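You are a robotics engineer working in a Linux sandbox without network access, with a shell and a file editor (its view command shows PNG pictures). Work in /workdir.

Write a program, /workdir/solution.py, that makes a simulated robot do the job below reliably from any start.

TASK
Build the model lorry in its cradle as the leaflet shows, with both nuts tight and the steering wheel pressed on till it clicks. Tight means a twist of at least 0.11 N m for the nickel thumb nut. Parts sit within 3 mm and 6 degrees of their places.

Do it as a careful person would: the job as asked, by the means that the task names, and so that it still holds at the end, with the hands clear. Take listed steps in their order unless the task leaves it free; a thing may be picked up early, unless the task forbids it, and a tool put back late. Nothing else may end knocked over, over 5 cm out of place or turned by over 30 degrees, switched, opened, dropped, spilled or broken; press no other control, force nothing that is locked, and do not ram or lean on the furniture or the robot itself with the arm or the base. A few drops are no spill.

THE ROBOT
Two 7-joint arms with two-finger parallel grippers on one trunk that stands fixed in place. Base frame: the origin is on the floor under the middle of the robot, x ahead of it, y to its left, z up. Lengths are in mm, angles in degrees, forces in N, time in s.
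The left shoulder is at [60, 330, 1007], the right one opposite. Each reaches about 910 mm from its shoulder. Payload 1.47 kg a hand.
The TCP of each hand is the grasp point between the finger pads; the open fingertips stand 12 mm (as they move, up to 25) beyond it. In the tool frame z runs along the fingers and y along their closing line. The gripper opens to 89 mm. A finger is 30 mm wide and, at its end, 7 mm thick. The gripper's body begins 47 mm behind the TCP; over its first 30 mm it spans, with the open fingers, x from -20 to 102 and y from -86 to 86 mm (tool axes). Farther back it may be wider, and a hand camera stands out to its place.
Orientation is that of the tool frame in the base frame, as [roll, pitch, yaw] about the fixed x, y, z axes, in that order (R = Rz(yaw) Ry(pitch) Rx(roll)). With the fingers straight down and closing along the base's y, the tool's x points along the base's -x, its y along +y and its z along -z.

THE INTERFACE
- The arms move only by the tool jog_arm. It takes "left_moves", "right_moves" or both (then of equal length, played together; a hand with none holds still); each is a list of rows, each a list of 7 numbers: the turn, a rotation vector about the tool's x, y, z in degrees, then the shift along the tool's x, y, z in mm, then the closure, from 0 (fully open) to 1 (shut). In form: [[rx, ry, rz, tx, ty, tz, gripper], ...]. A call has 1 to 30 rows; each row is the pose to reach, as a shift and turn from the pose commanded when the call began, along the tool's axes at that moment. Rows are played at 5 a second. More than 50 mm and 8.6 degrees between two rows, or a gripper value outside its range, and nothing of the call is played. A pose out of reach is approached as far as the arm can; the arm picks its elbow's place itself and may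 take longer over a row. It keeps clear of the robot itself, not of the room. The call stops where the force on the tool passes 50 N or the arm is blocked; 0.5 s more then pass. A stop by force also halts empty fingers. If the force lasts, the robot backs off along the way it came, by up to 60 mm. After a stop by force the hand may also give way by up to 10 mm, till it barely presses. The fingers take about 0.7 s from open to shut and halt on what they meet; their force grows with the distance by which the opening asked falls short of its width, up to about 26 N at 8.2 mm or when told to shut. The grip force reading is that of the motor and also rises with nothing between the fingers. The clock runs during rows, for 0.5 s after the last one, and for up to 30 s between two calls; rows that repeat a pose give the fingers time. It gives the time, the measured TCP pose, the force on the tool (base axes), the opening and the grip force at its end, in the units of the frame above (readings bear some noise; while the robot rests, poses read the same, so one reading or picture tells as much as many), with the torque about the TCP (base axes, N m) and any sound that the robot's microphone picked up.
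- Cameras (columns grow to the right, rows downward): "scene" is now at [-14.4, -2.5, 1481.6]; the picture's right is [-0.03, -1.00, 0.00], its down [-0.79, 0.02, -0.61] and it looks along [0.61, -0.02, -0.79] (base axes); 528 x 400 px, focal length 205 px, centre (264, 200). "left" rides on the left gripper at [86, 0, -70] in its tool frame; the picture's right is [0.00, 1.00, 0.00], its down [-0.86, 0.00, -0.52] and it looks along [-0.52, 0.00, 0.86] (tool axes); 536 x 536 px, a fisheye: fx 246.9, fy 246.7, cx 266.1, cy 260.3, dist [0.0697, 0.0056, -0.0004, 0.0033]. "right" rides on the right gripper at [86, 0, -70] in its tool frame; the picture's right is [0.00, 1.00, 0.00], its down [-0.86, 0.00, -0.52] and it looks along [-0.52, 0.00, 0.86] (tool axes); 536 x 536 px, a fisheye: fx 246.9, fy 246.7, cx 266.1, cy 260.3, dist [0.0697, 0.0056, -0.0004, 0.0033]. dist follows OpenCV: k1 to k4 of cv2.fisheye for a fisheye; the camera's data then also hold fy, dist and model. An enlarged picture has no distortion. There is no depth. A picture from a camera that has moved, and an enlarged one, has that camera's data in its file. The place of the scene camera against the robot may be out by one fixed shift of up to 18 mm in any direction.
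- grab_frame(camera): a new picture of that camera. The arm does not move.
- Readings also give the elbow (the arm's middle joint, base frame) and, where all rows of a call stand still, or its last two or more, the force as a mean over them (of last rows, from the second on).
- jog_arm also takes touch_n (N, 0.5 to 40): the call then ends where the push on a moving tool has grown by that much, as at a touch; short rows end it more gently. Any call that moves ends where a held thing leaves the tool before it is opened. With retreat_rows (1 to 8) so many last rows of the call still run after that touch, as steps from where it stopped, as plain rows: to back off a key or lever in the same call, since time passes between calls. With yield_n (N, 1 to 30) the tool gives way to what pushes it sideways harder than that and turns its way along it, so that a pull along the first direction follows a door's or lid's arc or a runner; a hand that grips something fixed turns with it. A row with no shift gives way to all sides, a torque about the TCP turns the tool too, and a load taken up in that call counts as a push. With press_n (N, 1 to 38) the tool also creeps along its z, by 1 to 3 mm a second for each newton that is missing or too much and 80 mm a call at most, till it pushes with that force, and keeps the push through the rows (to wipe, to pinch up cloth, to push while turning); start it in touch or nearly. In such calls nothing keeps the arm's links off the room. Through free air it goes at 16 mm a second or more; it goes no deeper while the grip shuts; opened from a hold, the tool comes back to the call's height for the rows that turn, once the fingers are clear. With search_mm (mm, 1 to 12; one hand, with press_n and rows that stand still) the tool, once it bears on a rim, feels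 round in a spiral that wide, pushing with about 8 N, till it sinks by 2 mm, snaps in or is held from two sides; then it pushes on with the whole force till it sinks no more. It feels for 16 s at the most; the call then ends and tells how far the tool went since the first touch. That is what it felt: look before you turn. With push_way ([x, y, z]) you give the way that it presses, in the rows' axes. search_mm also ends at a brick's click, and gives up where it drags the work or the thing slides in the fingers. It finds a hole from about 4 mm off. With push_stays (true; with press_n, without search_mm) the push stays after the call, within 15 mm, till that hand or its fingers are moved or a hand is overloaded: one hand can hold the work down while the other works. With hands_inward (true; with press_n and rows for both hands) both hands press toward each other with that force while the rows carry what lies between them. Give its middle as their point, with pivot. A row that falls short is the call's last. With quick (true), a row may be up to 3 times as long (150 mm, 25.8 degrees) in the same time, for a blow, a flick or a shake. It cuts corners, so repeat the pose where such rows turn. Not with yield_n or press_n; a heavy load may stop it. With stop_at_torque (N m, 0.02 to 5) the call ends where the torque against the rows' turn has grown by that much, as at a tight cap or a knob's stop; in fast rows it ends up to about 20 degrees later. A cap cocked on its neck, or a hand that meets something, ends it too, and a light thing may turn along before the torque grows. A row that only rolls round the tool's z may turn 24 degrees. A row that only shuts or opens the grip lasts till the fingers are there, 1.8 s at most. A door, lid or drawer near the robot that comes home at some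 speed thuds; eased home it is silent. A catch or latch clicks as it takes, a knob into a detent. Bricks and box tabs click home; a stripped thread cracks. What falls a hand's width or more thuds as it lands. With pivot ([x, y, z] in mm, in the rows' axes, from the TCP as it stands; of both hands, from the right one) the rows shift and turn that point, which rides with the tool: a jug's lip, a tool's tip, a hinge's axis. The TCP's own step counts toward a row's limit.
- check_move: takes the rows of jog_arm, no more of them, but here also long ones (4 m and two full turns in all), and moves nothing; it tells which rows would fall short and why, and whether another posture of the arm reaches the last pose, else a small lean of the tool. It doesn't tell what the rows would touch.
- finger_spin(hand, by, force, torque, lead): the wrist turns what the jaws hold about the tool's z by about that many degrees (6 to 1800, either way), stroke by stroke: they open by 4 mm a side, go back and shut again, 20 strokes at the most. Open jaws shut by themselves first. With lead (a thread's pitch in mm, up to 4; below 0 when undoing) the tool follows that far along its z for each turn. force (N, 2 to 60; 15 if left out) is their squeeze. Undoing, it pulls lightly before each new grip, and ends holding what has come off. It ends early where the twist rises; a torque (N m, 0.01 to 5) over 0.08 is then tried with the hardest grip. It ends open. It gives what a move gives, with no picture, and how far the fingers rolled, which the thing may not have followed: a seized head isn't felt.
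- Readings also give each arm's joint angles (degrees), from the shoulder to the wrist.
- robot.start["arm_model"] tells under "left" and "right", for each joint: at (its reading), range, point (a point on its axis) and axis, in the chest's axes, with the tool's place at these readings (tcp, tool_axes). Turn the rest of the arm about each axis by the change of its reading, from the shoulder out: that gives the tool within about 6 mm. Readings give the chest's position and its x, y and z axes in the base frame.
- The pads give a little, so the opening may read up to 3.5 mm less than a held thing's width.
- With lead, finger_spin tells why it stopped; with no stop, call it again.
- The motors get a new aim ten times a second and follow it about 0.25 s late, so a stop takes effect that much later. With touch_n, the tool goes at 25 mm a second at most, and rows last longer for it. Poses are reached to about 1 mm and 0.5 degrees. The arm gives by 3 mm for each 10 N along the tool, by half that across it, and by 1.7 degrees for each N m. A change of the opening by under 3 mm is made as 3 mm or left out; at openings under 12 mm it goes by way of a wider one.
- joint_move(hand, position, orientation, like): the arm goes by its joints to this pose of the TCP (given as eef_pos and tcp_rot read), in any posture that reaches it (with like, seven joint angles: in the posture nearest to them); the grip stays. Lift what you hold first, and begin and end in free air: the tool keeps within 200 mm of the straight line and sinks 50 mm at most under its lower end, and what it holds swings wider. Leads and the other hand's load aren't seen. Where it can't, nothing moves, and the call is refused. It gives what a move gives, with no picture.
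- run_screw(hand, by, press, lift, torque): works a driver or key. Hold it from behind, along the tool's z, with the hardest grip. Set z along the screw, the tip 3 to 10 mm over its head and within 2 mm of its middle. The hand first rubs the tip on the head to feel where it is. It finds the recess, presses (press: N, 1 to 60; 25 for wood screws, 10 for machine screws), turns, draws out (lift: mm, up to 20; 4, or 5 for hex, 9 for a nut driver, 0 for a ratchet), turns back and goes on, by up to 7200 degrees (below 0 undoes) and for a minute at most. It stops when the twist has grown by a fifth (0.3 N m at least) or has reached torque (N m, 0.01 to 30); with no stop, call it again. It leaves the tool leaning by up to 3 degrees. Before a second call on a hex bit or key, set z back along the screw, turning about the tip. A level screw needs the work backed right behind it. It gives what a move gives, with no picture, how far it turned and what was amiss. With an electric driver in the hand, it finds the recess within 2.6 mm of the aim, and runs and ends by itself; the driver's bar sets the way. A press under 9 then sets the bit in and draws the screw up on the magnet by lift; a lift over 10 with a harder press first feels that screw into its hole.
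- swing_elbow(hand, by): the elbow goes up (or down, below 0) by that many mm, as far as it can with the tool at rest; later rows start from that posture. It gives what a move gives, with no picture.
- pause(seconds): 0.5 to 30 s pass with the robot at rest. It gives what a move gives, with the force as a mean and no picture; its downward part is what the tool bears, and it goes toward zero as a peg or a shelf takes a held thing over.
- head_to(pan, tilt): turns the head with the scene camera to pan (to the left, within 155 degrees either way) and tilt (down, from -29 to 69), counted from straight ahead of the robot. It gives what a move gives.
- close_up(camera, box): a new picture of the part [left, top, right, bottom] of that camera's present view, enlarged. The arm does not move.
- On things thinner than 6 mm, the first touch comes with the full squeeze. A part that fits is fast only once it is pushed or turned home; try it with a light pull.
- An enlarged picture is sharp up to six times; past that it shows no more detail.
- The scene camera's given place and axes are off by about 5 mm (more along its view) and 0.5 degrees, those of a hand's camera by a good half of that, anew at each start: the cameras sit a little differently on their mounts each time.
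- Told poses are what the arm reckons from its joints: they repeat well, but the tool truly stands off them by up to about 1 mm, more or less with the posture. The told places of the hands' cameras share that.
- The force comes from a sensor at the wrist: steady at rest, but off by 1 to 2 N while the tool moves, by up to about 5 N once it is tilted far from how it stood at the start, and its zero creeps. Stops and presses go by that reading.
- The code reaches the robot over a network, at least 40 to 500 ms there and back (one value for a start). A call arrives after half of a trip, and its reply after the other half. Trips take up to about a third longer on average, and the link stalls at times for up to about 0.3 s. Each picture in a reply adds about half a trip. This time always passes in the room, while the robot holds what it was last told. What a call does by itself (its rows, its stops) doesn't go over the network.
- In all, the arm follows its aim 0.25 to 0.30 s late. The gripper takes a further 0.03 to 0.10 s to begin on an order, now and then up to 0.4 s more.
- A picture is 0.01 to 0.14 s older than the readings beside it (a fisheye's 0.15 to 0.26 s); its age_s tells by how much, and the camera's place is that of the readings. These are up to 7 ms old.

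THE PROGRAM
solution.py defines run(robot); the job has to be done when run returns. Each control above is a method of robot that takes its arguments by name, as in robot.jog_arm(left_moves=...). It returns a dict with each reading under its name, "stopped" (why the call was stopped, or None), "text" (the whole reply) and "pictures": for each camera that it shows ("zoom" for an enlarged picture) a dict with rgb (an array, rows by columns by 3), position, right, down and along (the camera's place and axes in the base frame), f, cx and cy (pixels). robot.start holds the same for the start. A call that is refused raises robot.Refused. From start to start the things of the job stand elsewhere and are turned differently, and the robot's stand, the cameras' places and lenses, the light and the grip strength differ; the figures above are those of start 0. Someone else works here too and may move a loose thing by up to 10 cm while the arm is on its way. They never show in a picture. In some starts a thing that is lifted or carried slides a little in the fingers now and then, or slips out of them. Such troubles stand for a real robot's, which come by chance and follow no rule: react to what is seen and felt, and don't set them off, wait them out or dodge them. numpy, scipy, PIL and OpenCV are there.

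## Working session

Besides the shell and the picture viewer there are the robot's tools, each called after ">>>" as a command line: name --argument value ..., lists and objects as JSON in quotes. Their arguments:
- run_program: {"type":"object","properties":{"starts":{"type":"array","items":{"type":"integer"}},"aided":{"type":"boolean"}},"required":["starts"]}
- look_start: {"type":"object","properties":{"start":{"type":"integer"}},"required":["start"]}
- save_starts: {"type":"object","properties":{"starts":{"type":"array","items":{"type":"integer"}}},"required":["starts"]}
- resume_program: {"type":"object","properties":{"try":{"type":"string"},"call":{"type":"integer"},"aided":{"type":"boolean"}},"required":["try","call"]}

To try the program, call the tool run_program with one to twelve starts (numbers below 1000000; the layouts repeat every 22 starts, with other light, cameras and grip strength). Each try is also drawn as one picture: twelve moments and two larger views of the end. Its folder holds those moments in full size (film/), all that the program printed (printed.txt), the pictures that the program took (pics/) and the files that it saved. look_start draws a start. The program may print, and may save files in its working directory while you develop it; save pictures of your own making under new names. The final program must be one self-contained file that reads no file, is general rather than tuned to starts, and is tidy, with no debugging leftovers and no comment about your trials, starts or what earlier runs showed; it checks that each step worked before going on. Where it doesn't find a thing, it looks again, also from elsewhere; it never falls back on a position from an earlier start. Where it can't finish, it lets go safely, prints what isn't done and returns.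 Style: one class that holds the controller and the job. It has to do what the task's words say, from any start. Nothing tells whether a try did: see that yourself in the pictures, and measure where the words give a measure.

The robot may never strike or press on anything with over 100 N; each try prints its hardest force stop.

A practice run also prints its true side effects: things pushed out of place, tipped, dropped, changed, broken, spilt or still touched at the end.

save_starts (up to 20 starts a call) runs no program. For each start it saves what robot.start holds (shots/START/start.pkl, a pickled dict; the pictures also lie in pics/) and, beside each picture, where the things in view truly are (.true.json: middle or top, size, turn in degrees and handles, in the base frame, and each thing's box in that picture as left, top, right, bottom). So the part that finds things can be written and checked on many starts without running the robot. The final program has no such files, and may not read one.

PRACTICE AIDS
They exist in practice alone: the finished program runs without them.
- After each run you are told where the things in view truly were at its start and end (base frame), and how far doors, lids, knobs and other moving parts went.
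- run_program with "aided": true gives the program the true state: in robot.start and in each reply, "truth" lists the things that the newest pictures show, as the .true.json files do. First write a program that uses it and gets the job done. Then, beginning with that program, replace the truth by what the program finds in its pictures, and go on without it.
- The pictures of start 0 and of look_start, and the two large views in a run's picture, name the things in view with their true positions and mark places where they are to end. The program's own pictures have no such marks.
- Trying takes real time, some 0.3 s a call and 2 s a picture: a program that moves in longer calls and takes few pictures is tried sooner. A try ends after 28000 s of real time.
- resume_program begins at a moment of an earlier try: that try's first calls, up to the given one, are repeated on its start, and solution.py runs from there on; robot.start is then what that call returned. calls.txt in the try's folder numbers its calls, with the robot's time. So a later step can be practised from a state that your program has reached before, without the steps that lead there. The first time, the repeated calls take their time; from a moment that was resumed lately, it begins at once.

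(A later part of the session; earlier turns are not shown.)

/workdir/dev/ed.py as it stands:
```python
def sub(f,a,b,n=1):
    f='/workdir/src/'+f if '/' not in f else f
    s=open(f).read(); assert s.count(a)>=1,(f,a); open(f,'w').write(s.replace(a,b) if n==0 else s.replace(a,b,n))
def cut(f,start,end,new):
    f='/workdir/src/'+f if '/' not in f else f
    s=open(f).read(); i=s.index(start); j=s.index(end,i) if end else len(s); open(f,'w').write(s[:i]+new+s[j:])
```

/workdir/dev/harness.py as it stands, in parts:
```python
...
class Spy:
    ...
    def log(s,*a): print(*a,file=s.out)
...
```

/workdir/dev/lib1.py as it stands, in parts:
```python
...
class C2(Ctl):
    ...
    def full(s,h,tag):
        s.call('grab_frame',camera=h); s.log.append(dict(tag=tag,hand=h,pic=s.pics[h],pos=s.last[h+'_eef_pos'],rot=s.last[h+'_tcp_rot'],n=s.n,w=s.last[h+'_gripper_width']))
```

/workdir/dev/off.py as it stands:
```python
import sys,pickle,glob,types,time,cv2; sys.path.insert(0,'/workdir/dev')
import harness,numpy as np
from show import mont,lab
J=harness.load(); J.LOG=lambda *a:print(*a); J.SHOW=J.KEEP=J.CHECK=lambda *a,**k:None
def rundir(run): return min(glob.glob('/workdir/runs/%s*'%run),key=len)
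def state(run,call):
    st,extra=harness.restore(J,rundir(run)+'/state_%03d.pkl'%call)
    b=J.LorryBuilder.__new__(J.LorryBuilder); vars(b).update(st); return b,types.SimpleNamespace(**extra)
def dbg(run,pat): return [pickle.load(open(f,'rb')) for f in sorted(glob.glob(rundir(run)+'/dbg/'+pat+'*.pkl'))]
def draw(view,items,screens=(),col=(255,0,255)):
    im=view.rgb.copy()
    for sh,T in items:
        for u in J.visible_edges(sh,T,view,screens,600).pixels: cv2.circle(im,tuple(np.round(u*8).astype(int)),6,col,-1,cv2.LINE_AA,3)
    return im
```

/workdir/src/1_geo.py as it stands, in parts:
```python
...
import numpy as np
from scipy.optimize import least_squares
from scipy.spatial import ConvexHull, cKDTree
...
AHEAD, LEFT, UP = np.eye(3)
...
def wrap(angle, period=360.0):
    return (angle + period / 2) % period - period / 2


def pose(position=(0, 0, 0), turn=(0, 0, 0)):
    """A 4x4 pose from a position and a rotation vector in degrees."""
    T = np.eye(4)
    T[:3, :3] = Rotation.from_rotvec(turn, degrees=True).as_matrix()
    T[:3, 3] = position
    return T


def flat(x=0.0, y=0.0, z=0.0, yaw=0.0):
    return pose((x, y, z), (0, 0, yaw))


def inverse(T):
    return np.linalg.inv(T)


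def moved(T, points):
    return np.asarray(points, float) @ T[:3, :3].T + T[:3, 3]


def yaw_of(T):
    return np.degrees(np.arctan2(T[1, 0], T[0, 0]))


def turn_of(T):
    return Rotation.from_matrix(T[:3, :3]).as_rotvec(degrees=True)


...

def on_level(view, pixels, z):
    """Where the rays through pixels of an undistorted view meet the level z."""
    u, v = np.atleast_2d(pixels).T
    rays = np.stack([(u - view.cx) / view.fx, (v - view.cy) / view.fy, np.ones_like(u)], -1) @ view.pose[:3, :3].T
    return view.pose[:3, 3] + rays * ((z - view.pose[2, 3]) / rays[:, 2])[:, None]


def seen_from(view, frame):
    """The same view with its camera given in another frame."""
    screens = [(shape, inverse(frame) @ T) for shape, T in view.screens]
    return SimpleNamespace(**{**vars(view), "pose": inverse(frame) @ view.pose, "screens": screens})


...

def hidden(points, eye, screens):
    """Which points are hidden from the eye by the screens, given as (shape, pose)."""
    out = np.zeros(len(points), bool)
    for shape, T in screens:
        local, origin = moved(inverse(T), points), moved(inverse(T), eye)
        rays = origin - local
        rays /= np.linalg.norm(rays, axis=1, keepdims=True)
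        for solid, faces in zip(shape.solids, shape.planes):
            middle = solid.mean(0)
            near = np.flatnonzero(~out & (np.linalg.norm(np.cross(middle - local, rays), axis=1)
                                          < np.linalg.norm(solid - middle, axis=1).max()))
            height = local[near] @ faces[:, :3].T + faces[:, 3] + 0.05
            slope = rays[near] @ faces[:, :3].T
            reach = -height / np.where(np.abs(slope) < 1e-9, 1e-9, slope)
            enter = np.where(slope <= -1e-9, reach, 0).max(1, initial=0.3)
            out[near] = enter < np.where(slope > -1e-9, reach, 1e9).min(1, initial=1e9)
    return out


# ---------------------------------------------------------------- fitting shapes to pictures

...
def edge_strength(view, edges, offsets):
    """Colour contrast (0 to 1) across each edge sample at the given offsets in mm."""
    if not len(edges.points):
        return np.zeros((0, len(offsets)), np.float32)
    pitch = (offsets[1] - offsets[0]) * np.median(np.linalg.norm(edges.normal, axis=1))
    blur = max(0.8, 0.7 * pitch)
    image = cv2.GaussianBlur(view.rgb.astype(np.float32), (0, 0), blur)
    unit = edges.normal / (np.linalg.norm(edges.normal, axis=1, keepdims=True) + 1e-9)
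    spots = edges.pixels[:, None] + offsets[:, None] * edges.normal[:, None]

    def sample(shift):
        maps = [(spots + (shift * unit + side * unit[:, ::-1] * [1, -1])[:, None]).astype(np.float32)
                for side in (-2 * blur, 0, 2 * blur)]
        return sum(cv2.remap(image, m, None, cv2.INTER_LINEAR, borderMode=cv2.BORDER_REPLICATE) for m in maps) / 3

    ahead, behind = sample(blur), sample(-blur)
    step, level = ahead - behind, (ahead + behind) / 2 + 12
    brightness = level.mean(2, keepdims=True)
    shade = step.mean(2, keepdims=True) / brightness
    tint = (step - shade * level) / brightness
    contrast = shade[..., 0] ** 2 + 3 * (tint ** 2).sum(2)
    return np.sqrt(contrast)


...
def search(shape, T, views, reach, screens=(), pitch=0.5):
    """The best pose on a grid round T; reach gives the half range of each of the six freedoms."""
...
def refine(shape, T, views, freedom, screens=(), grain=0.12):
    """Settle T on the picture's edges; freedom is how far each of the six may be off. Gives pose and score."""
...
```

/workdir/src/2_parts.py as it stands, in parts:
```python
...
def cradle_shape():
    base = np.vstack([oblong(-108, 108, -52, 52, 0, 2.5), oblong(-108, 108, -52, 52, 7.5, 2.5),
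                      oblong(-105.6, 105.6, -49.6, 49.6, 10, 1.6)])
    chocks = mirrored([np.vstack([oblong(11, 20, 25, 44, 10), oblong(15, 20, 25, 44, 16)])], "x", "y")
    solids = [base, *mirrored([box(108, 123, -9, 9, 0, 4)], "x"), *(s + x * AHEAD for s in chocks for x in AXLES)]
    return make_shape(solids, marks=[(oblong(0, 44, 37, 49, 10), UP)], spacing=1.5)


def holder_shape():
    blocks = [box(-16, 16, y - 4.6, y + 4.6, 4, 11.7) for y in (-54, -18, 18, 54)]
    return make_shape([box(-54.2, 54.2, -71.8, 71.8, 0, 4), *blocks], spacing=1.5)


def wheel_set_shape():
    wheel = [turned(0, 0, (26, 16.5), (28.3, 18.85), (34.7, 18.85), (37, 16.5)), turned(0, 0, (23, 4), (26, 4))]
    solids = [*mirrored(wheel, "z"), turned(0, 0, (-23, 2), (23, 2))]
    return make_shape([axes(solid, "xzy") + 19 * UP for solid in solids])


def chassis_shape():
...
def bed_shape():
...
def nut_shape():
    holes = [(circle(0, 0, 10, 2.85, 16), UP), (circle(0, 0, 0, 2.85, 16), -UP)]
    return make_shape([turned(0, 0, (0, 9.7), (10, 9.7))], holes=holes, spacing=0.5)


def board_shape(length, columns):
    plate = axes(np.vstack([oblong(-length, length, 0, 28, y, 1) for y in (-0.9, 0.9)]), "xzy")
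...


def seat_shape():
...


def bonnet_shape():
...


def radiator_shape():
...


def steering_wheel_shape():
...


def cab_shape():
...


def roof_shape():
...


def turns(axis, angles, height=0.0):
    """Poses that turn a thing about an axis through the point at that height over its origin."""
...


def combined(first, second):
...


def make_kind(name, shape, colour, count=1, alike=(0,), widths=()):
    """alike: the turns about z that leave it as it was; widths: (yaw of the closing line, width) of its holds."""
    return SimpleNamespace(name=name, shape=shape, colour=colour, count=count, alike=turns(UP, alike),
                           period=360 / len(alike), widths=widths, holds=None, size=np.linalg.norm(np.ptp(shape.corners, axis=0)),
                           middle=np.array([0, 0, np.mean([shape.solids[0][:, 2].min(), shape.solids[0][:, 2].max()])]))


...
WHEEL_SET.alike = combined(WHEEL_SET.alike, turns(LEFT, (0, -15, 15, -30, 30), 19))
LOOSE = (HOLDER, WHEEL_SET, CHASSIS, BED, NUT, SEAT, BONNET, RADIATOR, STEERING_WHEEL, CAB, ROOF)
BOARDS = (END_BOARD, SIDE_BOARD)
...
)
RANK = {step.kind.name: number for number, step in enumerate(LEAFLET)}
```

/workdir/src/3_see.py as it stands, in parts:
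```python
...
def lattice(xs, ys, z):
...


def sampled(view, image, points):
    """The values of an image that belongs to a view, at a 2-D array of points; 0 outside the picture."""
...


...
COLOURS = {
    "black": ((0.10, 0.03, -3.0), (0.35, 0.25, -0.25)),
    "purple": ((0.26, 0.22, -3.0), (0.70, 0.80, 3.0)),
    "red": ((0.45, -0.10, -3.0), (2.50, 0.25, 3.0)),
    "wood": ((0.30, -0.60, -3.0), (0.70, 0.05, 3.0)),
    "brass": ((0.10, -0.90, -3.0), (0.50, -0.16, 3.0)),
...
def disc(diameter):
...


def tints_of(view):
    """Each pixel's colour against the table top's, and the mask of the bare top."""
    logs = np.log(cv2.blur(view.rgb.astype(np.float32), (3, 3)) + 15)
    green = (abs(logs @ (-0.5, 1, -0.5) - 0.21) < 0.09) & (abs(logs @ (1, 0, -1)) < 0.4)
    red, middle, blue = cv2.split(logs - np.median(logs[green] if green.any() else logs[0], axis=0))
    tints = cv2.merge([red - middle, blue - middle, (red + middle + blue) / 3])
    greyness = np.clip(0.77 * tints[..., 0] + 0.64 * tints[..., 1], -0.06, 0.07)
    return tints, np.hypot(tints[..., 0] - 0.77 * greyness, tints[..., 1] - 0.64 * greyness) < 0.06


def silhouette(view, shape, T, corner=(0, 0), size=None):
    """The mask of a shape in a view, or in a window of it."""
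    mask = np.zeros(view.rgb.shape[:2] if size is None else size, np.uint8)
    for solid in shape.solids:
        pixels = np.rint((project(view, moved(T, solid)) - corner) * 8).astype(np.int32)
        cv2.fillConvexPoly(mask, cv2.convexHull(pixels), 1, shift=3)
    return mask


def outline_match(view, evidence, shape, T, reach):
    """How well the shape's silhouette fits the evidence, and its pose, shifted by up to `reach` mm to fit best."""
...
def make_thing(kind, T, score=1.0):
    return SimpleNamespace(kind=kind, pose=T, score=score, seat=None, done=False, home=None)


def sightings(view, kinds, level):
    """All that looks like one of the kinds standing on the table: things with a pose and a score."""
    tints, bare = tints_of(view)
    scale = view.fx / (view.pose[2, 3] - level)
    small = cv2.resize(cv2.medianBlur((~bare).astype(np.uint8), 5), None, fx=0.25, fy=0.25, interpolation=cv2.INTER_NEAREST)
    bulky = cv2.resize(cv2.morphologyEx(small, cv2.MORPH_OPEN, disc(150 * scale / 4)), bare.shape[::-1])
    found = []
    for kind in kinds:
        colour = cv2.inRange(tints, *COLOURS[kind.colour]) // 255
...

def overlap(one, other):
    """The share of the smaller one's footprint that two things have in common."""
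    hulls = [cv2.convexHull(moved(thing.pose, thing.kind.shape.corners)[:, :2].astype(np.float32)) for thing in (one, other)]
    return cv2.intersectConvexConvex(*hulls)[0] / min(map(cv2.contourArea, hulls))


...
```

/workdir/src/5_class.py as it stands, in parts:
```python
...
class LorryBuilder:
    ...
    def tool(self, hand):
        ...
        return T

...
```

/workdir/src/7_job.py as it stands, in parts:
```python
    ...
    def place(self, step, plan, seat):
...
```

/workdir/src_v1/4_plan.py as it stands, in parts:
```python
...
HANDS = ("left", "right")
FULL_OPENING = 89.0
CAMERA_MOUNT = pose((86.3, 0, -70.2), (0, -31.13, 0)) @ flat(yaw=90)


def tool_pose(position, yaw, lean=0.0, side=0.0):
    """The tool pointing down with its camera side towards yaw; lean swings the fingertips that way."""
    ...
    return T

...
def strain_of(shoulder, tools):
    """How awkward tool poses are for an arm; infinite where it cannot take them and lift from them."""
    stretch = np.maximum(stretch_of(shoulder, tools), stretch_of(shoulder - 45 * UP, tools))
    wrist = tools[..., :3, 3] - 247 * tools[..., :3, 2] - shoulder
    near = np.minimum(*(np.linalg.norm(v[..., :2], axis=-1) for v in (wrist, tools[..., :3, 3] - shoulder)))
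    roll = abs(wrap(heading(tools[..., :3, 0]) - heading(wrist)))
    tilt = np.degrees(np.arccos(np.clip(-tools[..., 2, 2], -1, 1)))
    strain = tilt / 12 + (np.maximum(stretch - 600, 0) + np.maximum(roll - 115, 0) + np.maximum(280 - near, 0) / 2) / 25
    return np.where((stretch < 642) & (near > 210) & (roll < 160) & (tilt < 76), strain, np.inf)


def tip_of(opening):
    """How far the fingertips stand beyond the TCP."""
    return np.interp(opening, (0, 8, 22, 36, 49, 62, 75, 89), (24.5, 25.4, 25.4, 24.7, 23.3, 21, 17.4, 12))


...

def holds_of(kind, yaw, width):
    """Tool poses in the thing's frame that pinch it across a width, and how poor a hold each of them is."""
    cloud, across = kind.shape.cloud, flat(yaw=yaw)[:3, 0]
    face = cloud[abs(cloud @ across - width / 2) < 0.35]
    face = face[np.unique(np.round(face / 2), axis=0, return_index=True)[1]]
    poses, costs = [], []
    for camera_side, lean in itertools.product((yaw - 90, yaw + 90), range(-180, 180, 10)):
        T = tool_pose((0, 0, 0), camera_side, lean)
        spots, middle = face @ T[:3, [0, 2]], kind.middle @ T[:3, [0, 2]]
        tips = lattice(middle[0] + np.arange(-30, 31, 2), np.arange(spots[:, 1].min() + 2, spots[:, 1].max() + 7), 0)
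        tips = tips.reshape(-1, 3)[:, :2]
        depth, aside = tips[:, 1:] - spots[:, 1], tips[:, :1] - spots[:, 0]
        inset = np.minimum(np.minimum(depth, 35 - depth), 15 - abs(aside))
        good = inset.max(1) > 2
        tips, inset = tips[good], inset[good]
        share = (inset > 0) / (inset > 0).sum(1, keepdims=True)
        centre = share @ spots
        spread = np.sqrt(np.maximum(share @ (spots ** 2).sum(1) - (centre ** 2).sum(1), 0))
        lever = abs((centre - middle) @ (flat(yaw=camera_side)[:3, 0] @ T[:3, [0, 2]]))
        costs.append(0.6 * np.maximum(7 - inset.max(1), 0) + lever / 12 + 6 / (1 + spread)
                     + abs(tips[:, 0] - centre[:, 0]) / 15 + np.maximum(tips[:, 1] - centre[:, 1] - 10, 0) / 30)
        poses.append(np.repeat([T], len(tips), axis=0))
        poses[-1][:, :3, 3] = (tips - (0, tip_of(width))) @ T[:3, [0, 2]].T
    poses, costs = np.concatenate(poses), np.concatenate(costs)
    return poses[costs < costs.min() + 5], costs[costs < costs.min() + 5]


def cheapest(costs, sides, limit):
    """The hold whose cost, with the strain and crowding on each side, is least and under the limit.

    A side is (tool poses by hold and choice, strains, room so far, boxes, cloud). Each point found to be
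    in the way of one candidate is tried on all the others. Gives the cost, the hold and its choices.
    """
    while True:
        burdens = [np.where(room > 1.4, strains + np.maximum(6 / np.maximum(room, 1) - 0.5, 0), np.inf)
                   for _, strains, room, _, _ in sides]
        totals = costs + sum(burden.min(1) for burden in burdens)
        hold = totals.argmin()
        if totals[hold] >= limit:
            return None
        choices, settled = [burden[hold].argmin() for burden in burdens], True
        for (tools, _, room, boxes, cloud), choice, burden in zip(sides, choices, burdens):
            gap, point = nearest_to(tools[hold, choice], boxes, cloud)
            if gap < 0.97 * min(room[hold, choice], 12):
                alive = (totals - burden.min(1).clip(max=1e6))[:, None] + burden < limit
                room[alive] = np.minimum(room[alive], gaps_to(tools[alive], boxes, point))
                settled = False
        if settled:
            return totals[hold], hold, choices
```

```bash
cd /workdir; grep -c 'truth in hand' runs/*/log.txt | grep -v ':0' | tr '\n' ' '; echo; for r in 035_start7 041_start8 041_start20 041_start2 041_start7; do echo $r; grep -E '^   hand |SLID' runs/$r/log.txt | awk '{printf "%s | ", $0}' | sed 's/  */ /g; s/hand //g' | cut -c1-1800; echo; done
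```

```text
runs/023_start12/log.txt:18 runs/023_start5/log.txt:18 runs/023_start7/log.txt:4 runs/023_start9/log.txt:18 
035_start7
 wheel set [0.54 0.54] [-0.38 -0.07 -0.02] [-0. 0.03 -0. ] | wheel set [0.54 0.55] [-0.19 0.02 0.1 ] [ 0. -0.1 -0. ] | wheel set [0.47 0.48] [-0.01 -0.03 0.12] [-0. -0.03 -0.01] | wheel set [0.51 0.51] [ 0.09 -0.08 -0.01] [-0. 0.04 -0. ] | wheel set [0.55 0.61] [-0.21 -0.04 0.28] [-0. -0.08 -0. ] | wheel set [0.51 0.51] [-0.05 -0.07 0.07] [-0. 0. 0.01] | wheel set [0.49 0.49] [-0.28 -0.04 -0.02] [-0. 0.05 -0.01] | wheel set [0.55 0.55] [-0.18 0.05 -0.01] [ 0. -0.01 -0.01] | wheel set [0.54 0.55] [-0.06 -0.04 0.17] [-0. -0.03 -0. ] | chassis [0.59 0.59] [-0.1 -0.12 -0.01] [-0. -0.02 0.03] | chassis [0.73 0.73] [ 0.46 0.02 -0.16] [ 0. -0.05 0.02] | chassis [0.7 0.7] [ 0.1 -0.03 -0.1 ] [-0. 0.31 0.02] | load bed [0.63 0.63] [-0.53 -0.19 0.02] [ 0.01 0. -0.03] | apparent 1.16 SLID | load bed [0.35 0.76] [-2.54 0. 4.69] [ 0. -2.75 -0. ] | load bed [0.63 0.63] [-0.02 -0.04 -0.19] [ 0. -0.12 -0.01] | nut [0.55 0.55] [-0.37 -0.11 0.01] [-0. -0. 0.] | nut [0.49 0.59] [-0.02 0.01 0.15] [-0. 0.04 -0. ] | nut [0.47 0.58] [-0.09 0.03 0.08] [-0. 0.04 -0. ] | nut [0.59 0.59] [ 0.13 -0.06 0.02] [ 0. 0. -0.] | nut [0.43 0.53] [-0.02 0.09 0.13] [-0. 0.02 -0. ] | nut [0.47 0.57] [-0.07 -0.09 0.12] [-0. 0.04 -0. ] | end board [0.48 0.48] [0.51 0.56 0. ] [ 0.01 -0. -0.01] | 

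041_start8
 wheel set [0.53 0.56] [-0.3 0.02 0.22] [ 0. -0.16 -0.01] | wheel set [0.53 0.53] [-0.06 -0.04 0.07] [-0. -0.04 -0. ] | wheel set [0.56 0.56] [-0.31 0.02 0.04] [ 0. -0.02 0. ] | wheel set [0.57 0.57] [-0.03 0.03 0.05] [0. 0.05 0. ] | wheel set [0.64 0.64] [-0.15 0.05 -0.05] [0. 0.09 0. ] | wheel set [0.57 0.55] [ 0.07 -0. -0.06] [-0. 0.04 0. ] | chassis [0.79 0.79] [-0.03 0.21 0.03] [ 0. -0.07 0.07] | chassis [0.78 0.78] [ 0. -0.08 -0.18] [-0. 0.03 0.05] | apparent 0.92 SLID | load bed [0.44 0.58] [-0.07 -0.17 2.55] [0.02 0.02 0.01] | load bed [0.49 0.49] [0.15 0.03 0.04] [ 0.02 0.03 -0.01] | nut [0.5 0.66] [0.29 0.12 0.19] [0. 0.03 0. ] | nut [0.53 0.66] [-0.15 0.04 0.07] [0. 0.04 0. ] | nut [0.49 0.68] [ 0.15 -0.01 0.19] [-0. 0.06 0. ] | nut [0.54 0.69] [-0.09 0.03 0.11] [0. 0.06 0. ] | end board [0.57 0.61] [0. 0.26 0.02] [-0.01 0. -0.02] | end board [0.56 0.6 ] [ 0.03 -0.05 0.03] [-0.01 -0.01 -0.02] | apparent 0.95 SLID | end board [0.54 0.6 ] [ 3.21 -0.03 5.03] [ 0. 2.09 -0.01] | end board [0.67 0.67] [0.02 0.06 0.01] [-0. -0.01 -0.02] | end board [0.6 0.6] [-0.06 -0.06 0.01] [-0. -0. -0.01] | end board [0.63 0.64] [-0.03 -0.01 0.01] [-0. -0.01 -0.01] | end board [0.62 0.64] [ 0. -0.09 0. ] [ 0. -0. -0.01] | end board [0.63 0.65] [-0.07 0.25 0.01] [-0. 0. -0.02] | end board [0.59 0.6 ] [-0.11 -0.02 0. ] [-0.01 0.02 -0.02] | apparent 0.97 SLID | end board [0.61 0.63] [ 2.08 -0.03 5.98] [-0. 0.82 -0.02] | end board [0.6 0.59] [-0.02 -0.06 0.01] [-0. -0.01 -0.01] | end board [0.62 0.59] [-0.03 0.04 0.01] [-0. -0. -0.01] | end board [0.69 0.7 ] [-0.11 0.04 -0.01] [ 0. 0. -0.01] | 

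041_start20
 wheel set [0.57 0.57] [0.3 0.12 0.12] [ 0. -0.12 0. ] | wheel set [0.52 0.52] [-0.01 0.02 0.06] [0. 0.04 0. ] | wheel set [0.54 0.54] [0.08 0.12 0.05] [ 0. -0.03 0. ] | wheel set [0.5 0.5] [0.07 0.03 0.01] [ 0. 0.02 -0. ] | wheel set [0.67 0.67] [-0.04 0.15 -0.13] [0. 0.17 0. ] | wheel set [0.59 0.59] [ 0.07 -0.05 -0.03] [-0. 0.07 0. ] | chassis [0.8 0.8] [0.29 0. 0.03] [-0.01 0.02 0.06] | chassis [0.8 0.8] [-0.09 -0.04 -0.1 ] [-0.01 -0.07 0.05] | load bed [0.6 0.6] [ 0.34 -0.06 0.03] [-0. 0.04 0.04] | load bed [0.62 0.62] [0.02 0.02 0.01] [-0. 0.02 0.04] | nut [0.53 0.66] [ 0.05 -0. 0.15] [-0. 0.03 -0. ] | nut [0.56 0.58] [-0.1 -0.05 0.08] [-0. 0.02 -0. ] | 

041_start2
 wheel set [0.63 0.66] [0.01 0.13 0.02] [0. 0.11 0. ] | wheel set [0.59 0.61] [ 0.05 -0.02 0.09] [-0. 0.09 -0. ] | wheel set [0.57 0.57] [-0.42 0.26 -0.06] [0. 0.19 0.01] | wheel set [0.55 0.56] [ 0.07 0.07 -0.02] [0. 0.09 0. ] | 

041_start7
 wheel set [0.55 0.56] [-0.26 -0.13 0.04] [-0. -0.02 -0. ] | wheel set [0.49 0.48] [ 0.02 -0.02 0.04] [-0. -0.05 -0. ] | wheel set [0.5 0.54] [ 0.15 -0.27 0.24] [-0. -0.14 0. ] | wheel set [0.48 0.47] [-0.07 0.07 0.11] [ 0. -0. 0.] | wheel set [0.53 0.54] [-0.24 -0.14 0.05] [-0. -0.06 0. ] | wheel set [0.47 0.43] [ 0.06 -0.04 0.05] [-0. 0.04 0. ] | chassis [0.69 0.69] [ 0.39 -0.16 -0.1 ] [ 0. -0.04 0.09] | chassis [0.67 0.68] [ 0.12 -0.1 -0.1 ] [-0.01 0.23 0.06] | load bed [0.72 0.73] [-0.16 -0.51 0.39] [ 0. -0.12 -0.02] | load bed [0.63 0.63] [-0.14 0.05 0.16] [ 0.01 0.03 -0.03] | nut [0.5 0.59] [-0.55 -0.32 -0.02] [-0. 0.04 0. ] | nut [0.5 0.58] [-0.08 0.01 0.1 ] [0. 0.03 0. ] | nut [0.48 0.61] [-0.45 -0.15 0. ] [-0. 0.05 0. ] | nut [0.5 0.61] [-0.13 0.02 0.08] [-0. 0.03 -0. ] | end board [0.56 0.51] [-0.01 0.39 0. ] [ 0.01 0. -0.01] | end board [0.53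 0.49] [ 0.09 -0.02 0.02] [ 0. -0. -0.01] | 
```

```bash
cd /workdir; cp -r src src_v1; cat > dev/t1.py <<'E'
from off import *
ims=[]
for run,pat in (('035_start3','*refit_chassis'),('041_start16','*refit_chassis'),('035_start9','*refit_load_bed'),('041_start16','*refit_load_bed'),('041_start8','*refit_end_board'),('041_start16','*refit_side_board')):
    v,Ts=dbg(run,pat)[0]; ims.append(v.rgb)
cv2.imwrite('/workdir/m1.png',np.vstack([np.hstack([cv2.resize(i,(520,520)) for i in ims[k:k+3]]) for k in (0,3)])[...,::-1])
E
cd dev; python3 t1.py; cat show.py | head -30
```

```text
import sys,pickle,numpy as np,cv2,re
from PIL import Image
def mont(ims,cols,out='/workdir/m1.png',scale=1):
    h=max(i.shape[0] for i in ims); w=max(i.shape[1] for i in ims); rows=-(-len(ims)//cols)
    W=np.zeros((rows*h,cols*w,3),np.uint8)
    for k,i in enumerate(ims): W[k//cols*h:k//cols*h+i.shape[0],k%cols*w:k%cols*w+i.shape[1]]=i
    if scale!=1: W=cv2.resize(W,None,fx=scale,fy=scale,interpolation=cv2.INTER_AREA if scale<1 else cv2.INTER_CUBIC)
    Image.fromarray(W).save(out)
def lab(im,t):
    im=np.ascontiguousarray(im).copy(); cv2.putText(im,str(t),(4,18),0,.6,(255,255,0),1,cv2.LINE_AA); return im
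if __name__=='__main__':
    L=pickle.load(open(sys.argv[1]+'/log.pkl','rb'))
    ims=[lab(l['pic']['rgb'],l['tag']) for l in L if re.search(sys.argv[2],l['tag'])]
    mont(ims,int(sys.argv[3]) if len(sys.argv)>3 else 3,sys.argv[5] if len(sys.argv)>5 else '/workdir/m1.png',float(sys.argv[4]) if len(sys.argv)>4 else 1)
```

View /workdir/m1.png

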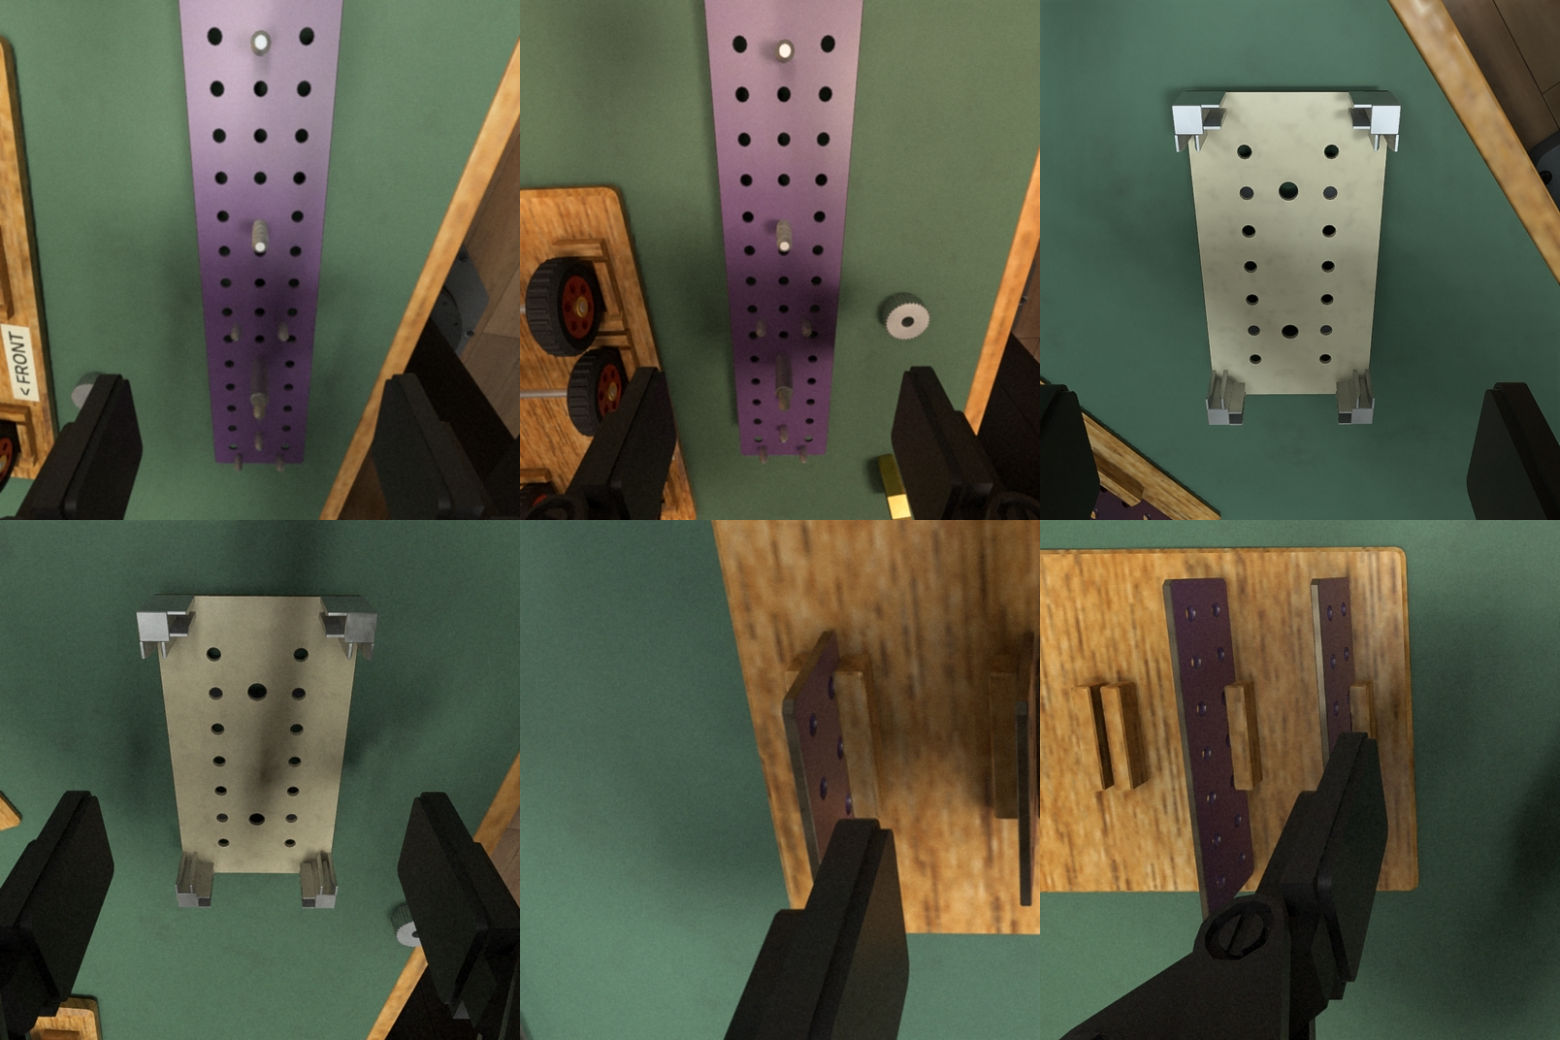

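```bash
cd /workdir; cat > dev/e1.py <<'E'
from ed import *
# ---- geometry
sub('1_geo.py','''from scipy.optimize import''','''from scipy.ndimage import gaussian_filter
from scipy.optimize import''')
sub('1_geo.py','''def turn_of(T):''','''def tilt_of(axis):
    return np.degrees(np.arccos(np.clip(axis[..., 2], -1, 1)))


def turn_of(T):''')
cut('1_geo.py','def on_level(','def seen_from(','''def rays_of(view, pixels):
    """Unit rays through pixels of an undistorted view."""
    u, v = np.atleast_2d(pixels).T
    rays = np.stack([(u - view.cx) / view.fx, (v - view.cy) / view.fy, np.ones_like(u)], -1) @ view.pose[:3, :3].T
    return rays / np.linalg.norm(rays, axis=1, keepdims=True)


def on_level(view, pixels, z):
    """Where the rays through pixels meet the level z."""
    rays = rays_of(view, pixels)
    return view.pose[:3, 3] + rays * ((z - view.pose[2, 3]) / rays[:, 2])[:, None]


''')
cut('1_geo.py','def hidden(','# ---------------------------------------------------------------- fitting','''def cast(eye, rays, screens):
    """How far unit rays from the eye run till they meet a screen, given as (shape, pose), and which one they meet."""
    depth, met = np.full(len(rays), np.inf), np.full(len(rays), -1)
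    for number, (shape, T) in enumerate(screens):
        origin, local = moved(inverse(T), eye), rays @ T[:3, :3]
        for solid, faces in zip(shape.solids, shape.planes):
            middle = solid.mean(0)
            towards = middle - origin
            near = np.flatnonzero(towards @ towards - (local @ towards) ** 2 < ((solid - middle) ** 2).sum(1).max())
            slope = local[near] @ faces[:, :3].T
            reach = -(faces[:, :3] @ origin + faces[:, 3] + 0.05) / np.where(abs(slope) < 1e-9, 1e-9, slope)
            enter = np.where(slope <= -1e-9, reach, 0).max(1)
            hit = enter < np.minimum(np.where(slope > -1e-9, reach, np.inf).min(1), depth[near])
            depth[near[hit]], met[near[hit]] = enter[hit], number
    return depth, met


def hidden(points, eye, screens):
    distance = np.linalg.norm(points - eye, axis=1)
    return cast(eye, (points - eye) / distance[:, None], screens)[0] < distance - 0.3


''')
sub('1_geo.py','''    return np.sqrt(contrast)
''','''    if view.mask is None:
        return np.sqrt(contrast)
    return np.sqrt(contrast) * cv2.remap(view.mask, spots.astype(np.float32), None, cv2.INTER_LINEAR)
''')
# ---- kinds
cut('2_parts.py','def make_kind(','LOOSE = (','''def pinch(axis, width, height=0.0):
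    """A way to hold a thing: a frame midway between two of its faces with y across them, and their distance."""
    return pose(height * UP, {"x": -90 * UP, "y": 0 * UP, "z": 90 * AHEAD}[axis]), width


def make_kind(name, shape, colour, pinches=(), count=1, period=180, flip=None, spin=None):
    """period: the turn about z that leaves it as it was; flip, spin: axes about which a half turn or any turn does."""
    middle = np.array([0, 0, np.mean([shape.solids[0][:, 2].min(), shape.solids[0][:, 2].max()])])
    alike = turns(UP, np.arange(0, 360, period))
    if flip is not None:
        alike = combined(alike, turns(flip, HALF_TURN, middle[2]))
    if spin is not None:
        alike = combined(alike, turns(spin, np.arange(-75, 91, 15), middle[2]))
    return SimpleNamespace(name=name, shape=shape, colour=colour, pinches=pinches, holds=None, count=count, period=period,
                           alike=alike, spin=spin, middle=middle, size=np.linalg.norm(np.ptp(shape.corners, axis=0)))


HALF_TURN = (0, 180)
CRADLE = make_kind("cradle", cradle_shape(), "wood", period=360)
HOLDER = make_kind("board holder", holder_shape(), "wood")
WHEEL_SET = make_kind("wheel set", wheel_set_shape(), "black", [pinch("x", 4), pinch("x", 37.7)], 3, spin=LEFT)
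CHASSIS = make_kind("chassis", chassis_shape(), "purple", [pinch("y", 44), pinch("z", 14, 16)], period=360)
BED = make_kind("load bed", bed_shape(), "cream", [pinch("y", 58)])
NUT = make_kind("nut", nut_shape(), "nickel", [pinch("y", 19.4)], 2, flip=LEFT, spin=UP)
END_BOARD = make_kind("end board", board_shape(20.7, 1), "purple",
                      [pinch("y", 1.8), pinch("x", 41.4), pinch("z", 28, 14)], 2, flip=LEFT)
SIDE_BOARD = make_kind("side board", board_shape(46.6, 3), "purple", [pinch("y", 1.8), pinch("z", 28, 14)], 2, flip=LEFT)
SEAT = make_kind("seat", seat_shape(), "red", [pinch("y", 32), pinch("x", 12)], period=360)
BONNET = make_kind("bonnet", bonnet_shape(), "teal", [pinch("y", 32), pinch("x", 38)])
RADIATOR = make_kind("radiator", radiator_shape(), "brass", [pinch("y", 36), pinch("x", 10)])
STEERING_WHEEL = make_kind("steering wheel", steering_wheel_shape(), "black", [pinch("y", 19)], spin=UP)
CAB = make_kind("cab", cab_shape(), "cream", [pinch("y", 48), pinch("x", 40)])
ROOF = make_kind("roof", roof_shape(), "teal", [pinch("y", 52), pinch("x", 44)])
''')
sub('2_parts.py','''RANK = {''','''RANK = {''')
# ---- seeing
cut('3_see.py','def tints_of(','def silhouette(','''def logs_of(rgb):
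    return np.log(cv2.blur(rgb.astype(np.float32), (3, 3)) + 15)


def tone_of(rgb, usual=None):
    """The table top's colour in a picture, or the usual one if it shows little of the top."""
    logs = logs_of(rgb)
    green = (abs(logs @ (-0.5, 1, -0.5) - 0.21) < 0.09) & (abs(logs @ (1, 0, -1)) < 0.4)
    if usual is not None and green.mean() < 0.15:
        return usual
    return np.median(logs[green] if green.any() else logs[0], axis=0)


def tints_of(view):
    """Each pixel's colour against the table top's, and the mask of the bare top."""
    red, middle, blue = cv2.split(logs_of(view.rgb) - view.tone)
    tints = cv2.merge([red - middle, blue - middle, (red + middle + blue) / 3])
    greyness = np.clip(0.77 * tints[..., 0] + 0.64 * tints[..., 1], -0.06, 0.07)
    return tints, np.hypot(tints[..., 0] - 0.77 * greyness, tints[..., 1] - 0.64 * greyness) < 0.06


def weighed(view, kind, things):
    """The view with each pixel's evidence for a thing of the kind (0 to 1), and its distance to what is known there.

    The kind's colour speaks for it; the colour of the table, or of a known thing where that stands, speaks against it.
    """
    tints, explained = tints_of(view)
    size = view.rgb.shape[1::-1]
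    grid = lattice(*(np.arange(1, length, 3) for length in size), 0)
    screens = [(thing.kind.shape, thing.pose) for thing in things] + view.screens
    depth, met = (cv2.resize(values.reshape(grid.shape[:2]).astype(np.float32), size, interpolation=cv2.INTER_NEAREST)
                  for values in cast(view.pose[:3, 3], rays_of(view, grid.reshape(-1, 3)[:, :2]), screens))
    for colour in {thing.kind.colour for thing in things}:
        covered = np.isin(met, [number for number, thing in enumerate(things) if thing.kind.colour == colour])
        explained |= (cv2.dilate(covered.astype(np.uint8), disc(9)) & cv2.inRange(tints, *COLOURS[colour])) > 0
    evidence = np.float32(cv2.inRange(tints, *COLOURS[kind.colour]) / 510 + 0.5 * ~explained)
    evidence[(cv2.dilate(np.uint8(met >= len(things)), disc(9)) > 0) & (evidence > 0)] = 0.5
    mask = cv2.dilate(np.clip(3 * cv2.blur(evidence, (5, 5)) - 0.3, 0, 1), disc(7))
    return SimpleNamespace(**{**vars(view), "evidence": evidence, "depth": depth, "mask": mask})


''')
cut('3_see.py','def sightings(','def overlap(','''def patches(view, colour, kind, level):
    """The places over the table of patches in a colour mask that may be things of the kind, the largest first."""
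    scale, extent = view.fx / (view.pose[2, 3] - level), np.ptp(kind.shape.corners, axis=0)
    seeds = cv2.morphologyEx(cv2.medianBlur(colour.astype(np.uint8), 3), cv2.MORPH_CLOSE, disc(4 * scale))
    _, _, stats, centres = cv2.connectedComponentsWithStats(seeds)
    areas = stats[:, cv2.CC_STAT_AREA] / scale ** 2
    return [on_level(view, centres[i], level + extent[2] / 2)[0] for i in np.argsort(-areas)
            if i and 0.05 * extent[0] * max(extent[1], 10) < areas[i] < 10 * kind.size ** 2]


def sightings(view, kinds, level):
    """All that looks like one of the kinds standing on the table: things with a pose and a score."""
    tints, bare = tints_of(view)
    scale = view.fx / (view.pose[2, 3] - level)
    small = cv2.resize(cv2.medianBlur((~bare).astype(np.uint8), 5), None, fx=0.25, fy=0.25, interpolation=cv2.INTER_NEAREST)
    bulky = cv2.resize(cv2.morphologyEx(small, cv2.MORPH_OPEN, disc(150 * scale / 4)), bare.shape[::-1])
    found = []
    for kind in kinds:
        colour = cv2.inRange(tints, *COLOURS[kind.colour]) // 255
        evidence = (0.5 * colour + 0.5 * ~bare).astype(np.float32)
        radius = np.hypot(*np.ptp(kind.shape.corners, axis=0)[:2]) / 2
        yaws = (0,) if kind.spin is UP else np.arange(0, kind.period, np.clip(300 / radius, 6, 15))
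        for x, y, _ in patches(view, colour * (1 - bulky), kind, level):
            matches = sorted((outline_match(view, evidence, kind.shape, flat(x, y, level, yaw), radius + 4) for yaw in yaws),
                             key=lambda match: -match[0])
            others = [m for m in matches if abs(wrap(yaw_of(m[1]) - yaw_of(matches[0][1]), kind.period)) > 60]
            for match, T in matches[:1] + others[:1]:
                if match > max(0.35, 0.8 * matches[0][0]):
                    _, T = outline_match(view, evidence, kind.shape, T, 6)
                    T, _ = search(kind.shape, T, [view], (3, 3, 0, 0, 0, 8 * (len(yaws) > 1)), pitch=0.8)
                    T, score = refine(kind.shape, T, [view], (2, 2, 0, 0, 0, 4), grain=0.4)
                    match, _ = outline_match(view, evidence, kind.shape, T, 0)
                    found.append(make_thing(kind, T, match * (score + 0.3)))
    return found


def righted(kind, T):
    """Of the poses that leave a thing as it is, the most upright one, with its axis of pinching level if it is round."""
    poses = T @ kind.alike
    if kind.spin is not None:
        poses = combined(poses, turns(kind.spin, np.arange(-7, 8), kind.middle[2]))
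    return poses[np.argmax(poses[:, 2, 2] + 0.01 * abs(poses[:, 2, 0]) * (kind.spin is UP))]


def distance_between(kind, one, other):
    """How far a thing's corners move, on average, from one pose to the other or its like."""
    corners = np.c_[kind.shape.corners, np.ones(len(kind.shape.corners))].T
    return np.linalg.norm((one - other @ kind.alike) @ corners, axis=1).mean(1).min()


def volume_of(views, ticks, level):
    """For each cell of a lattice, how much weighed views speak for (to 1) or against (to -2) the thing being there."""
    cells = np.stack(np.meshgrid(*ticks, indexing="ij"), -1)
    points, volume = cells.reshape(len(ticks[0]), -1, 3), 0
    for view in views:
        vote = sampled(view, np.minimum(2 * view.evidence - 1, 4 * view.evidence - 2), points)
        covered = sampled(view, np.minimum(view.depth, 1e4), points) < np.linalg.norm(points - view.pose[:3, 3], axis=2) - 1.5
        volume = volume + np.where(covered, 0, vote) / len(views)
    return np.where(cells[..., 2] < level, -2, volume.reshape(cells.shape[:3])).astype(np.float32)


def rough_poses(kind, views, place, level):
    """Poses, any way up, in which a thing near a place lies within the evidence of all the views; the best first."""
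    cell, half, random = max(1.3, kind.size / 50), kind.size / 2 + 45, np.random.default_rng(0)
    ticks = [place[0] + np.arange(-half, half, cell), place[1] + np.arange(-half, half, cell), level + np.arange(-4.5, 125 / cell) * cell]
    volume, corner = volume_of(views, ticks, level), np.array([tick[0] for tick in ticks])
    solid = gaussian_filter(np.maximum(volume, 0) ** 2, kind.size / 6 / cell, mode="constant")
    middle = kind.shape.cloud.mean(0)
    points = random.permutation(kind.shape.cloud)[:150] - middle
    gyration = np.sqrt(points.var(0).sum() - points.var(0))
    ways_up = np.concatenate([turns(AHEAD, (0, 90, 180, 270)), turns(LEFT, (90, 270))])
    axes_, places = combined(turns(UP, range(0, 360, 15)), ways_up)[:, :3, :3], corner + cell * np.array(np.unravel_index(solid.argmax(), solid.shape))
    places = np.tile(places, (len(axes_), 1))
    for spread, keep in ((kind.size / 14, 144), (kind.size / 30, 100), (cell / 2.5, 60)):
        smooth = gaussian_filter(volume, max(0.6 * spread / cell, 0.6))
        for _ in range(10):
            steps = random.normal(size=(len(places), 24, 6)) * spread * np.linspace(0, 1, 24)[:, None]
            tried_axes = axes_[:, None] @ Rotation.from_rotvec(steps[..., 3:].reshape(-1, 3) / gyration).as_matrix().reshape(-1, 24, 3, 3)
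            tried_places = places[:, None] + steps[..., :3]
            index = np.rint((tried_axes @ points.T + (tried_places - corner)[..., None]) / cell).astype(int)
            scores = smooth.ravel()[np.ravel_multi_index(np.moveaxis(index, 2, 0), smooth.shape, mode="clip")].mean(-1)
            best = np.arange(len(places)), scores.argmax(1)
            axes_, places, scores = tried_axes[best], tried_places[best], scores[best]
        order = np.argsort(-scores)[:keep]
        axes_, places = axes_[order], places[order]
    return [righted(kind, np.block([[R, (p - R @ middle)[:, None]], [np.eye(4)[3]]])) for R, p in zip(axes_, places)]


def locate(kind, views, screens, place, level):
    """The thing of the kind, any way up, that fits weighed views of a place best."""
    guesses, found = [], []
    for T in rough_poses(kind, views, place, level):
        if len(guesses) < 12 and all(distance_between(kind, T, other) > 2.5 for other in guesses):
            guesses.append(T)
    turn = np.degrees(6 / kind.size)
    for T in guesses:
        for grain in (0.6, 0.4, 0.25):
            T, score = refine(kind.shape, T, views, np.repeat((1, turn), 3) * grain * 8, screens, grain)
        match = np.mean([outline_match(view, view.evidence, kind.shape, T, 0)[0] for view in views])
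        found.append(make_thing(kind, T, (match + 0.3) * score))
    thing = max(found, key=lambda thing: thing.score)
    T, score = refine(kind.shape, thing.pose, views, np.repeat((1, turn), 3), screens, 0.15)
    T = righted(kind, T)
    if tilt_of(T[:3, 2]) < 4 and abs(T[2, 3] - level) < 2:
        T = flat(*T[:2, 3], level, yaw_of(T))
    return make_thing(kind, T, thing.score)


''')
sub('3_see.py',', done=False, home=None)',', done=False)')
# ---- holds
sub('4_plan.py','''    tilt = np.degrees(np.arccos(np.clip(-tools[..., 2, 2], -1, 1)))
''','''    tilt = tilt_of(-tools[..., :3, 2])
''')
sub('4_plan.py','(roll < 160) & (tilt < 76), strain, np.inf)','(roll < 160), strain, np.inf)')
sub('4_plan.py','FULL_OPENING = 89.0\n','FULL_OPENING = 89.0\nMOST_TILT = 76\n')
sub('4_plan.py','def tip_of(','''def way_out(tool):
    """The steepest way up that keeps a thing between the jaws."""
    way = UP - tool[2, 1] * tool[:3, 1]
    return way / np.linalg.norm(way)


def tip_of(''')
cut('4_plan.py','def holds_of(','def cheapest(','''def holds_of(kind, frame, width):
    """For each way the tool may point: tool poses in the thing's frame that pinch it, and how poor a hold each is."""
    cloud, middle = moved(inverse(frame), kind.shape.cloud), moved(inverse(frame), kind.middle)
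    face = cloud[abs(cloud[:, 1] - width / 2) < 0.35]
    thin = np.ptp(face[:, ::2], axis=0).min() < 2 and kind in BOARDS
    face = face[np.unique(np.round(face / (1 if thin else 2)), axis=0, return_index=True)[1]]
    for camera_side, lean in itertools.product(HALF_TURN, range(-180, 180, 10)):
        T = tool_pose((0, 0, 0), camera_side, lean)
        spots, weight = face @ T[:3, [0, 2]], middle @ T[:3, [0, 2]]
        tips = lattice(weight[0] + np.arange(-36, 37, 2), np.arange(spots[:, 1].min() + 2, spots[:, 1].max() + 7), 0)
        tips = tips.reshape(-1, 3)[:, :2]
        depth, aside = tips[:, 1:] - spots[:, 1], tips[:, :1] - spots[:, 0]
        inset = np.minimum(np.minimum(depth, 35 - depth), 15 - abs(aside))
        good = inset.max(1) > (0.3 if thin else 2)
        tips, inset = tips[good], inset[good]
        share = (inset > 0) / (inset > 0).sum(1, keepdims=True)
        centre = share @ spots
        spread = np.sqrt(np.maximum(share @ (spots ** 2).sum(1) - (centre ** 2).sum(1), 0))
        lever = abs((centre - weight) @ (AHEAD @ T[:3, [0, 2]]))
        costs = (0.6 * np.maximum(7 - inset.max(1), 0) + lever / 12 + 6 / (1 + spread)
                 + abs(tips[:, 0] - centre[:, 0]) / 15 + np.maximum(tips[:, 1] - centre[:, 1] - 10, 0) / 30)
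        grips = np.repeat([T], len(tips), axis=0)
        grips[:, :3, 3] = (tips - (0, tip_of(width))) @ T[:3, [0, 2]].T
        fair = costs < costs.min() + (11 if thin else 5)
        yield SimpleNamespace(width=width, grips=frame @ grips[fair], costs=costs[fair])


''')
E
cd dev; python3 e1.py; cat > t1.py <<'E'
from off import *
for k in (*J.LOOSE[1:],*J.BOARDS):
    t=time.time(); out=[]
    for f,w in k.pinches:
        H=list(J.holds_of(k,f,w)); out.append('w%.0f n=%d max %d cost %.1f..%.1f'%(w,sum(len(h.costs) for h in H),max(len(h.costs) for h in H),min(h.costs.min() for h in H),max(h.costs.min() for h in H)))
    print(k.name,len(k.alike),k.middle,out,'%.1fs'%(time.time()-t))
E
python3 t1.py
```

```text
wheel set 24 [ 0.  0. 19.] ['w4 n=124436 max 1962 cost 0.5..0.8', 'w38 n=46664 max 813 cost 4.0..4.1'] 0.5s
chassis 1 [ 0.  0. 16.] ['w44 n=141461 max 2354 cost 0.5..0.8', 'w14 n=235114 max 3823 cost 0.5..0.7'] 18.8s
load bed 2 [0.   0.   9.25] ['w58 n=106279 max 1869 cost 0.5..0.8'] 1.1s
nut 48 [0. 0. 5.] ['w19 n=16190 max 247 cost 1.2..1.2'] 0.0s
seat 1 [0.   0.   6.35] ['w32 n=34846 max 590 cost 0.6..0.9', 'w12 n=46099 max 720 cost 0.5..0.7'] 0.1s
bonnet 2 [ 0.   0.  15.5] ['w32 n=83264 max 1281 cost 0.6..0.8', 'w38 n=81259 max 1241 cost 0.5..0.7'] 0.6s
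radiator 2 [ 0.   0.  17.5] ['w36 n=42845 max 681 cost 0.6..0.8', 'w10 n=96963 max 1479 cost 0.5..0.7'] 0.8s
steering wheel 24 [0.   0.   7.85] ['w19 n=8142 max 136 cost 2.2..2.2'] 0.0s
cab 2 [ 0.   0.  16.1] ['w48 n=147052 max 2277 cost 0.5..0.7', 'w40 n=157888 max 2449 cost 0.6..0.7'] 3.8s
roof 2 [ 0.  0. 10.] ['w52 n=45250 max 759 cost 0.6..0.8', 'w44 n=52754 max 879 cost 0.5..0.8'] 0.2s
end board 4 [ 0.  0. 14.] ['w2 n=97650 max 1493 cost 0.5..0.7', 'w41 n=33566 max 570 cost 0.7..0.8', 'w28 n=49848 max 844 cost 0.6..0.8'] 0.7s
side board 4 [ 0.  0. 14.] ['w2 n=161954 max 2730 cost 0.5..0.7', 'w28 n=103900 max 1947 cost 0.6..0.8'] 3.9s
```

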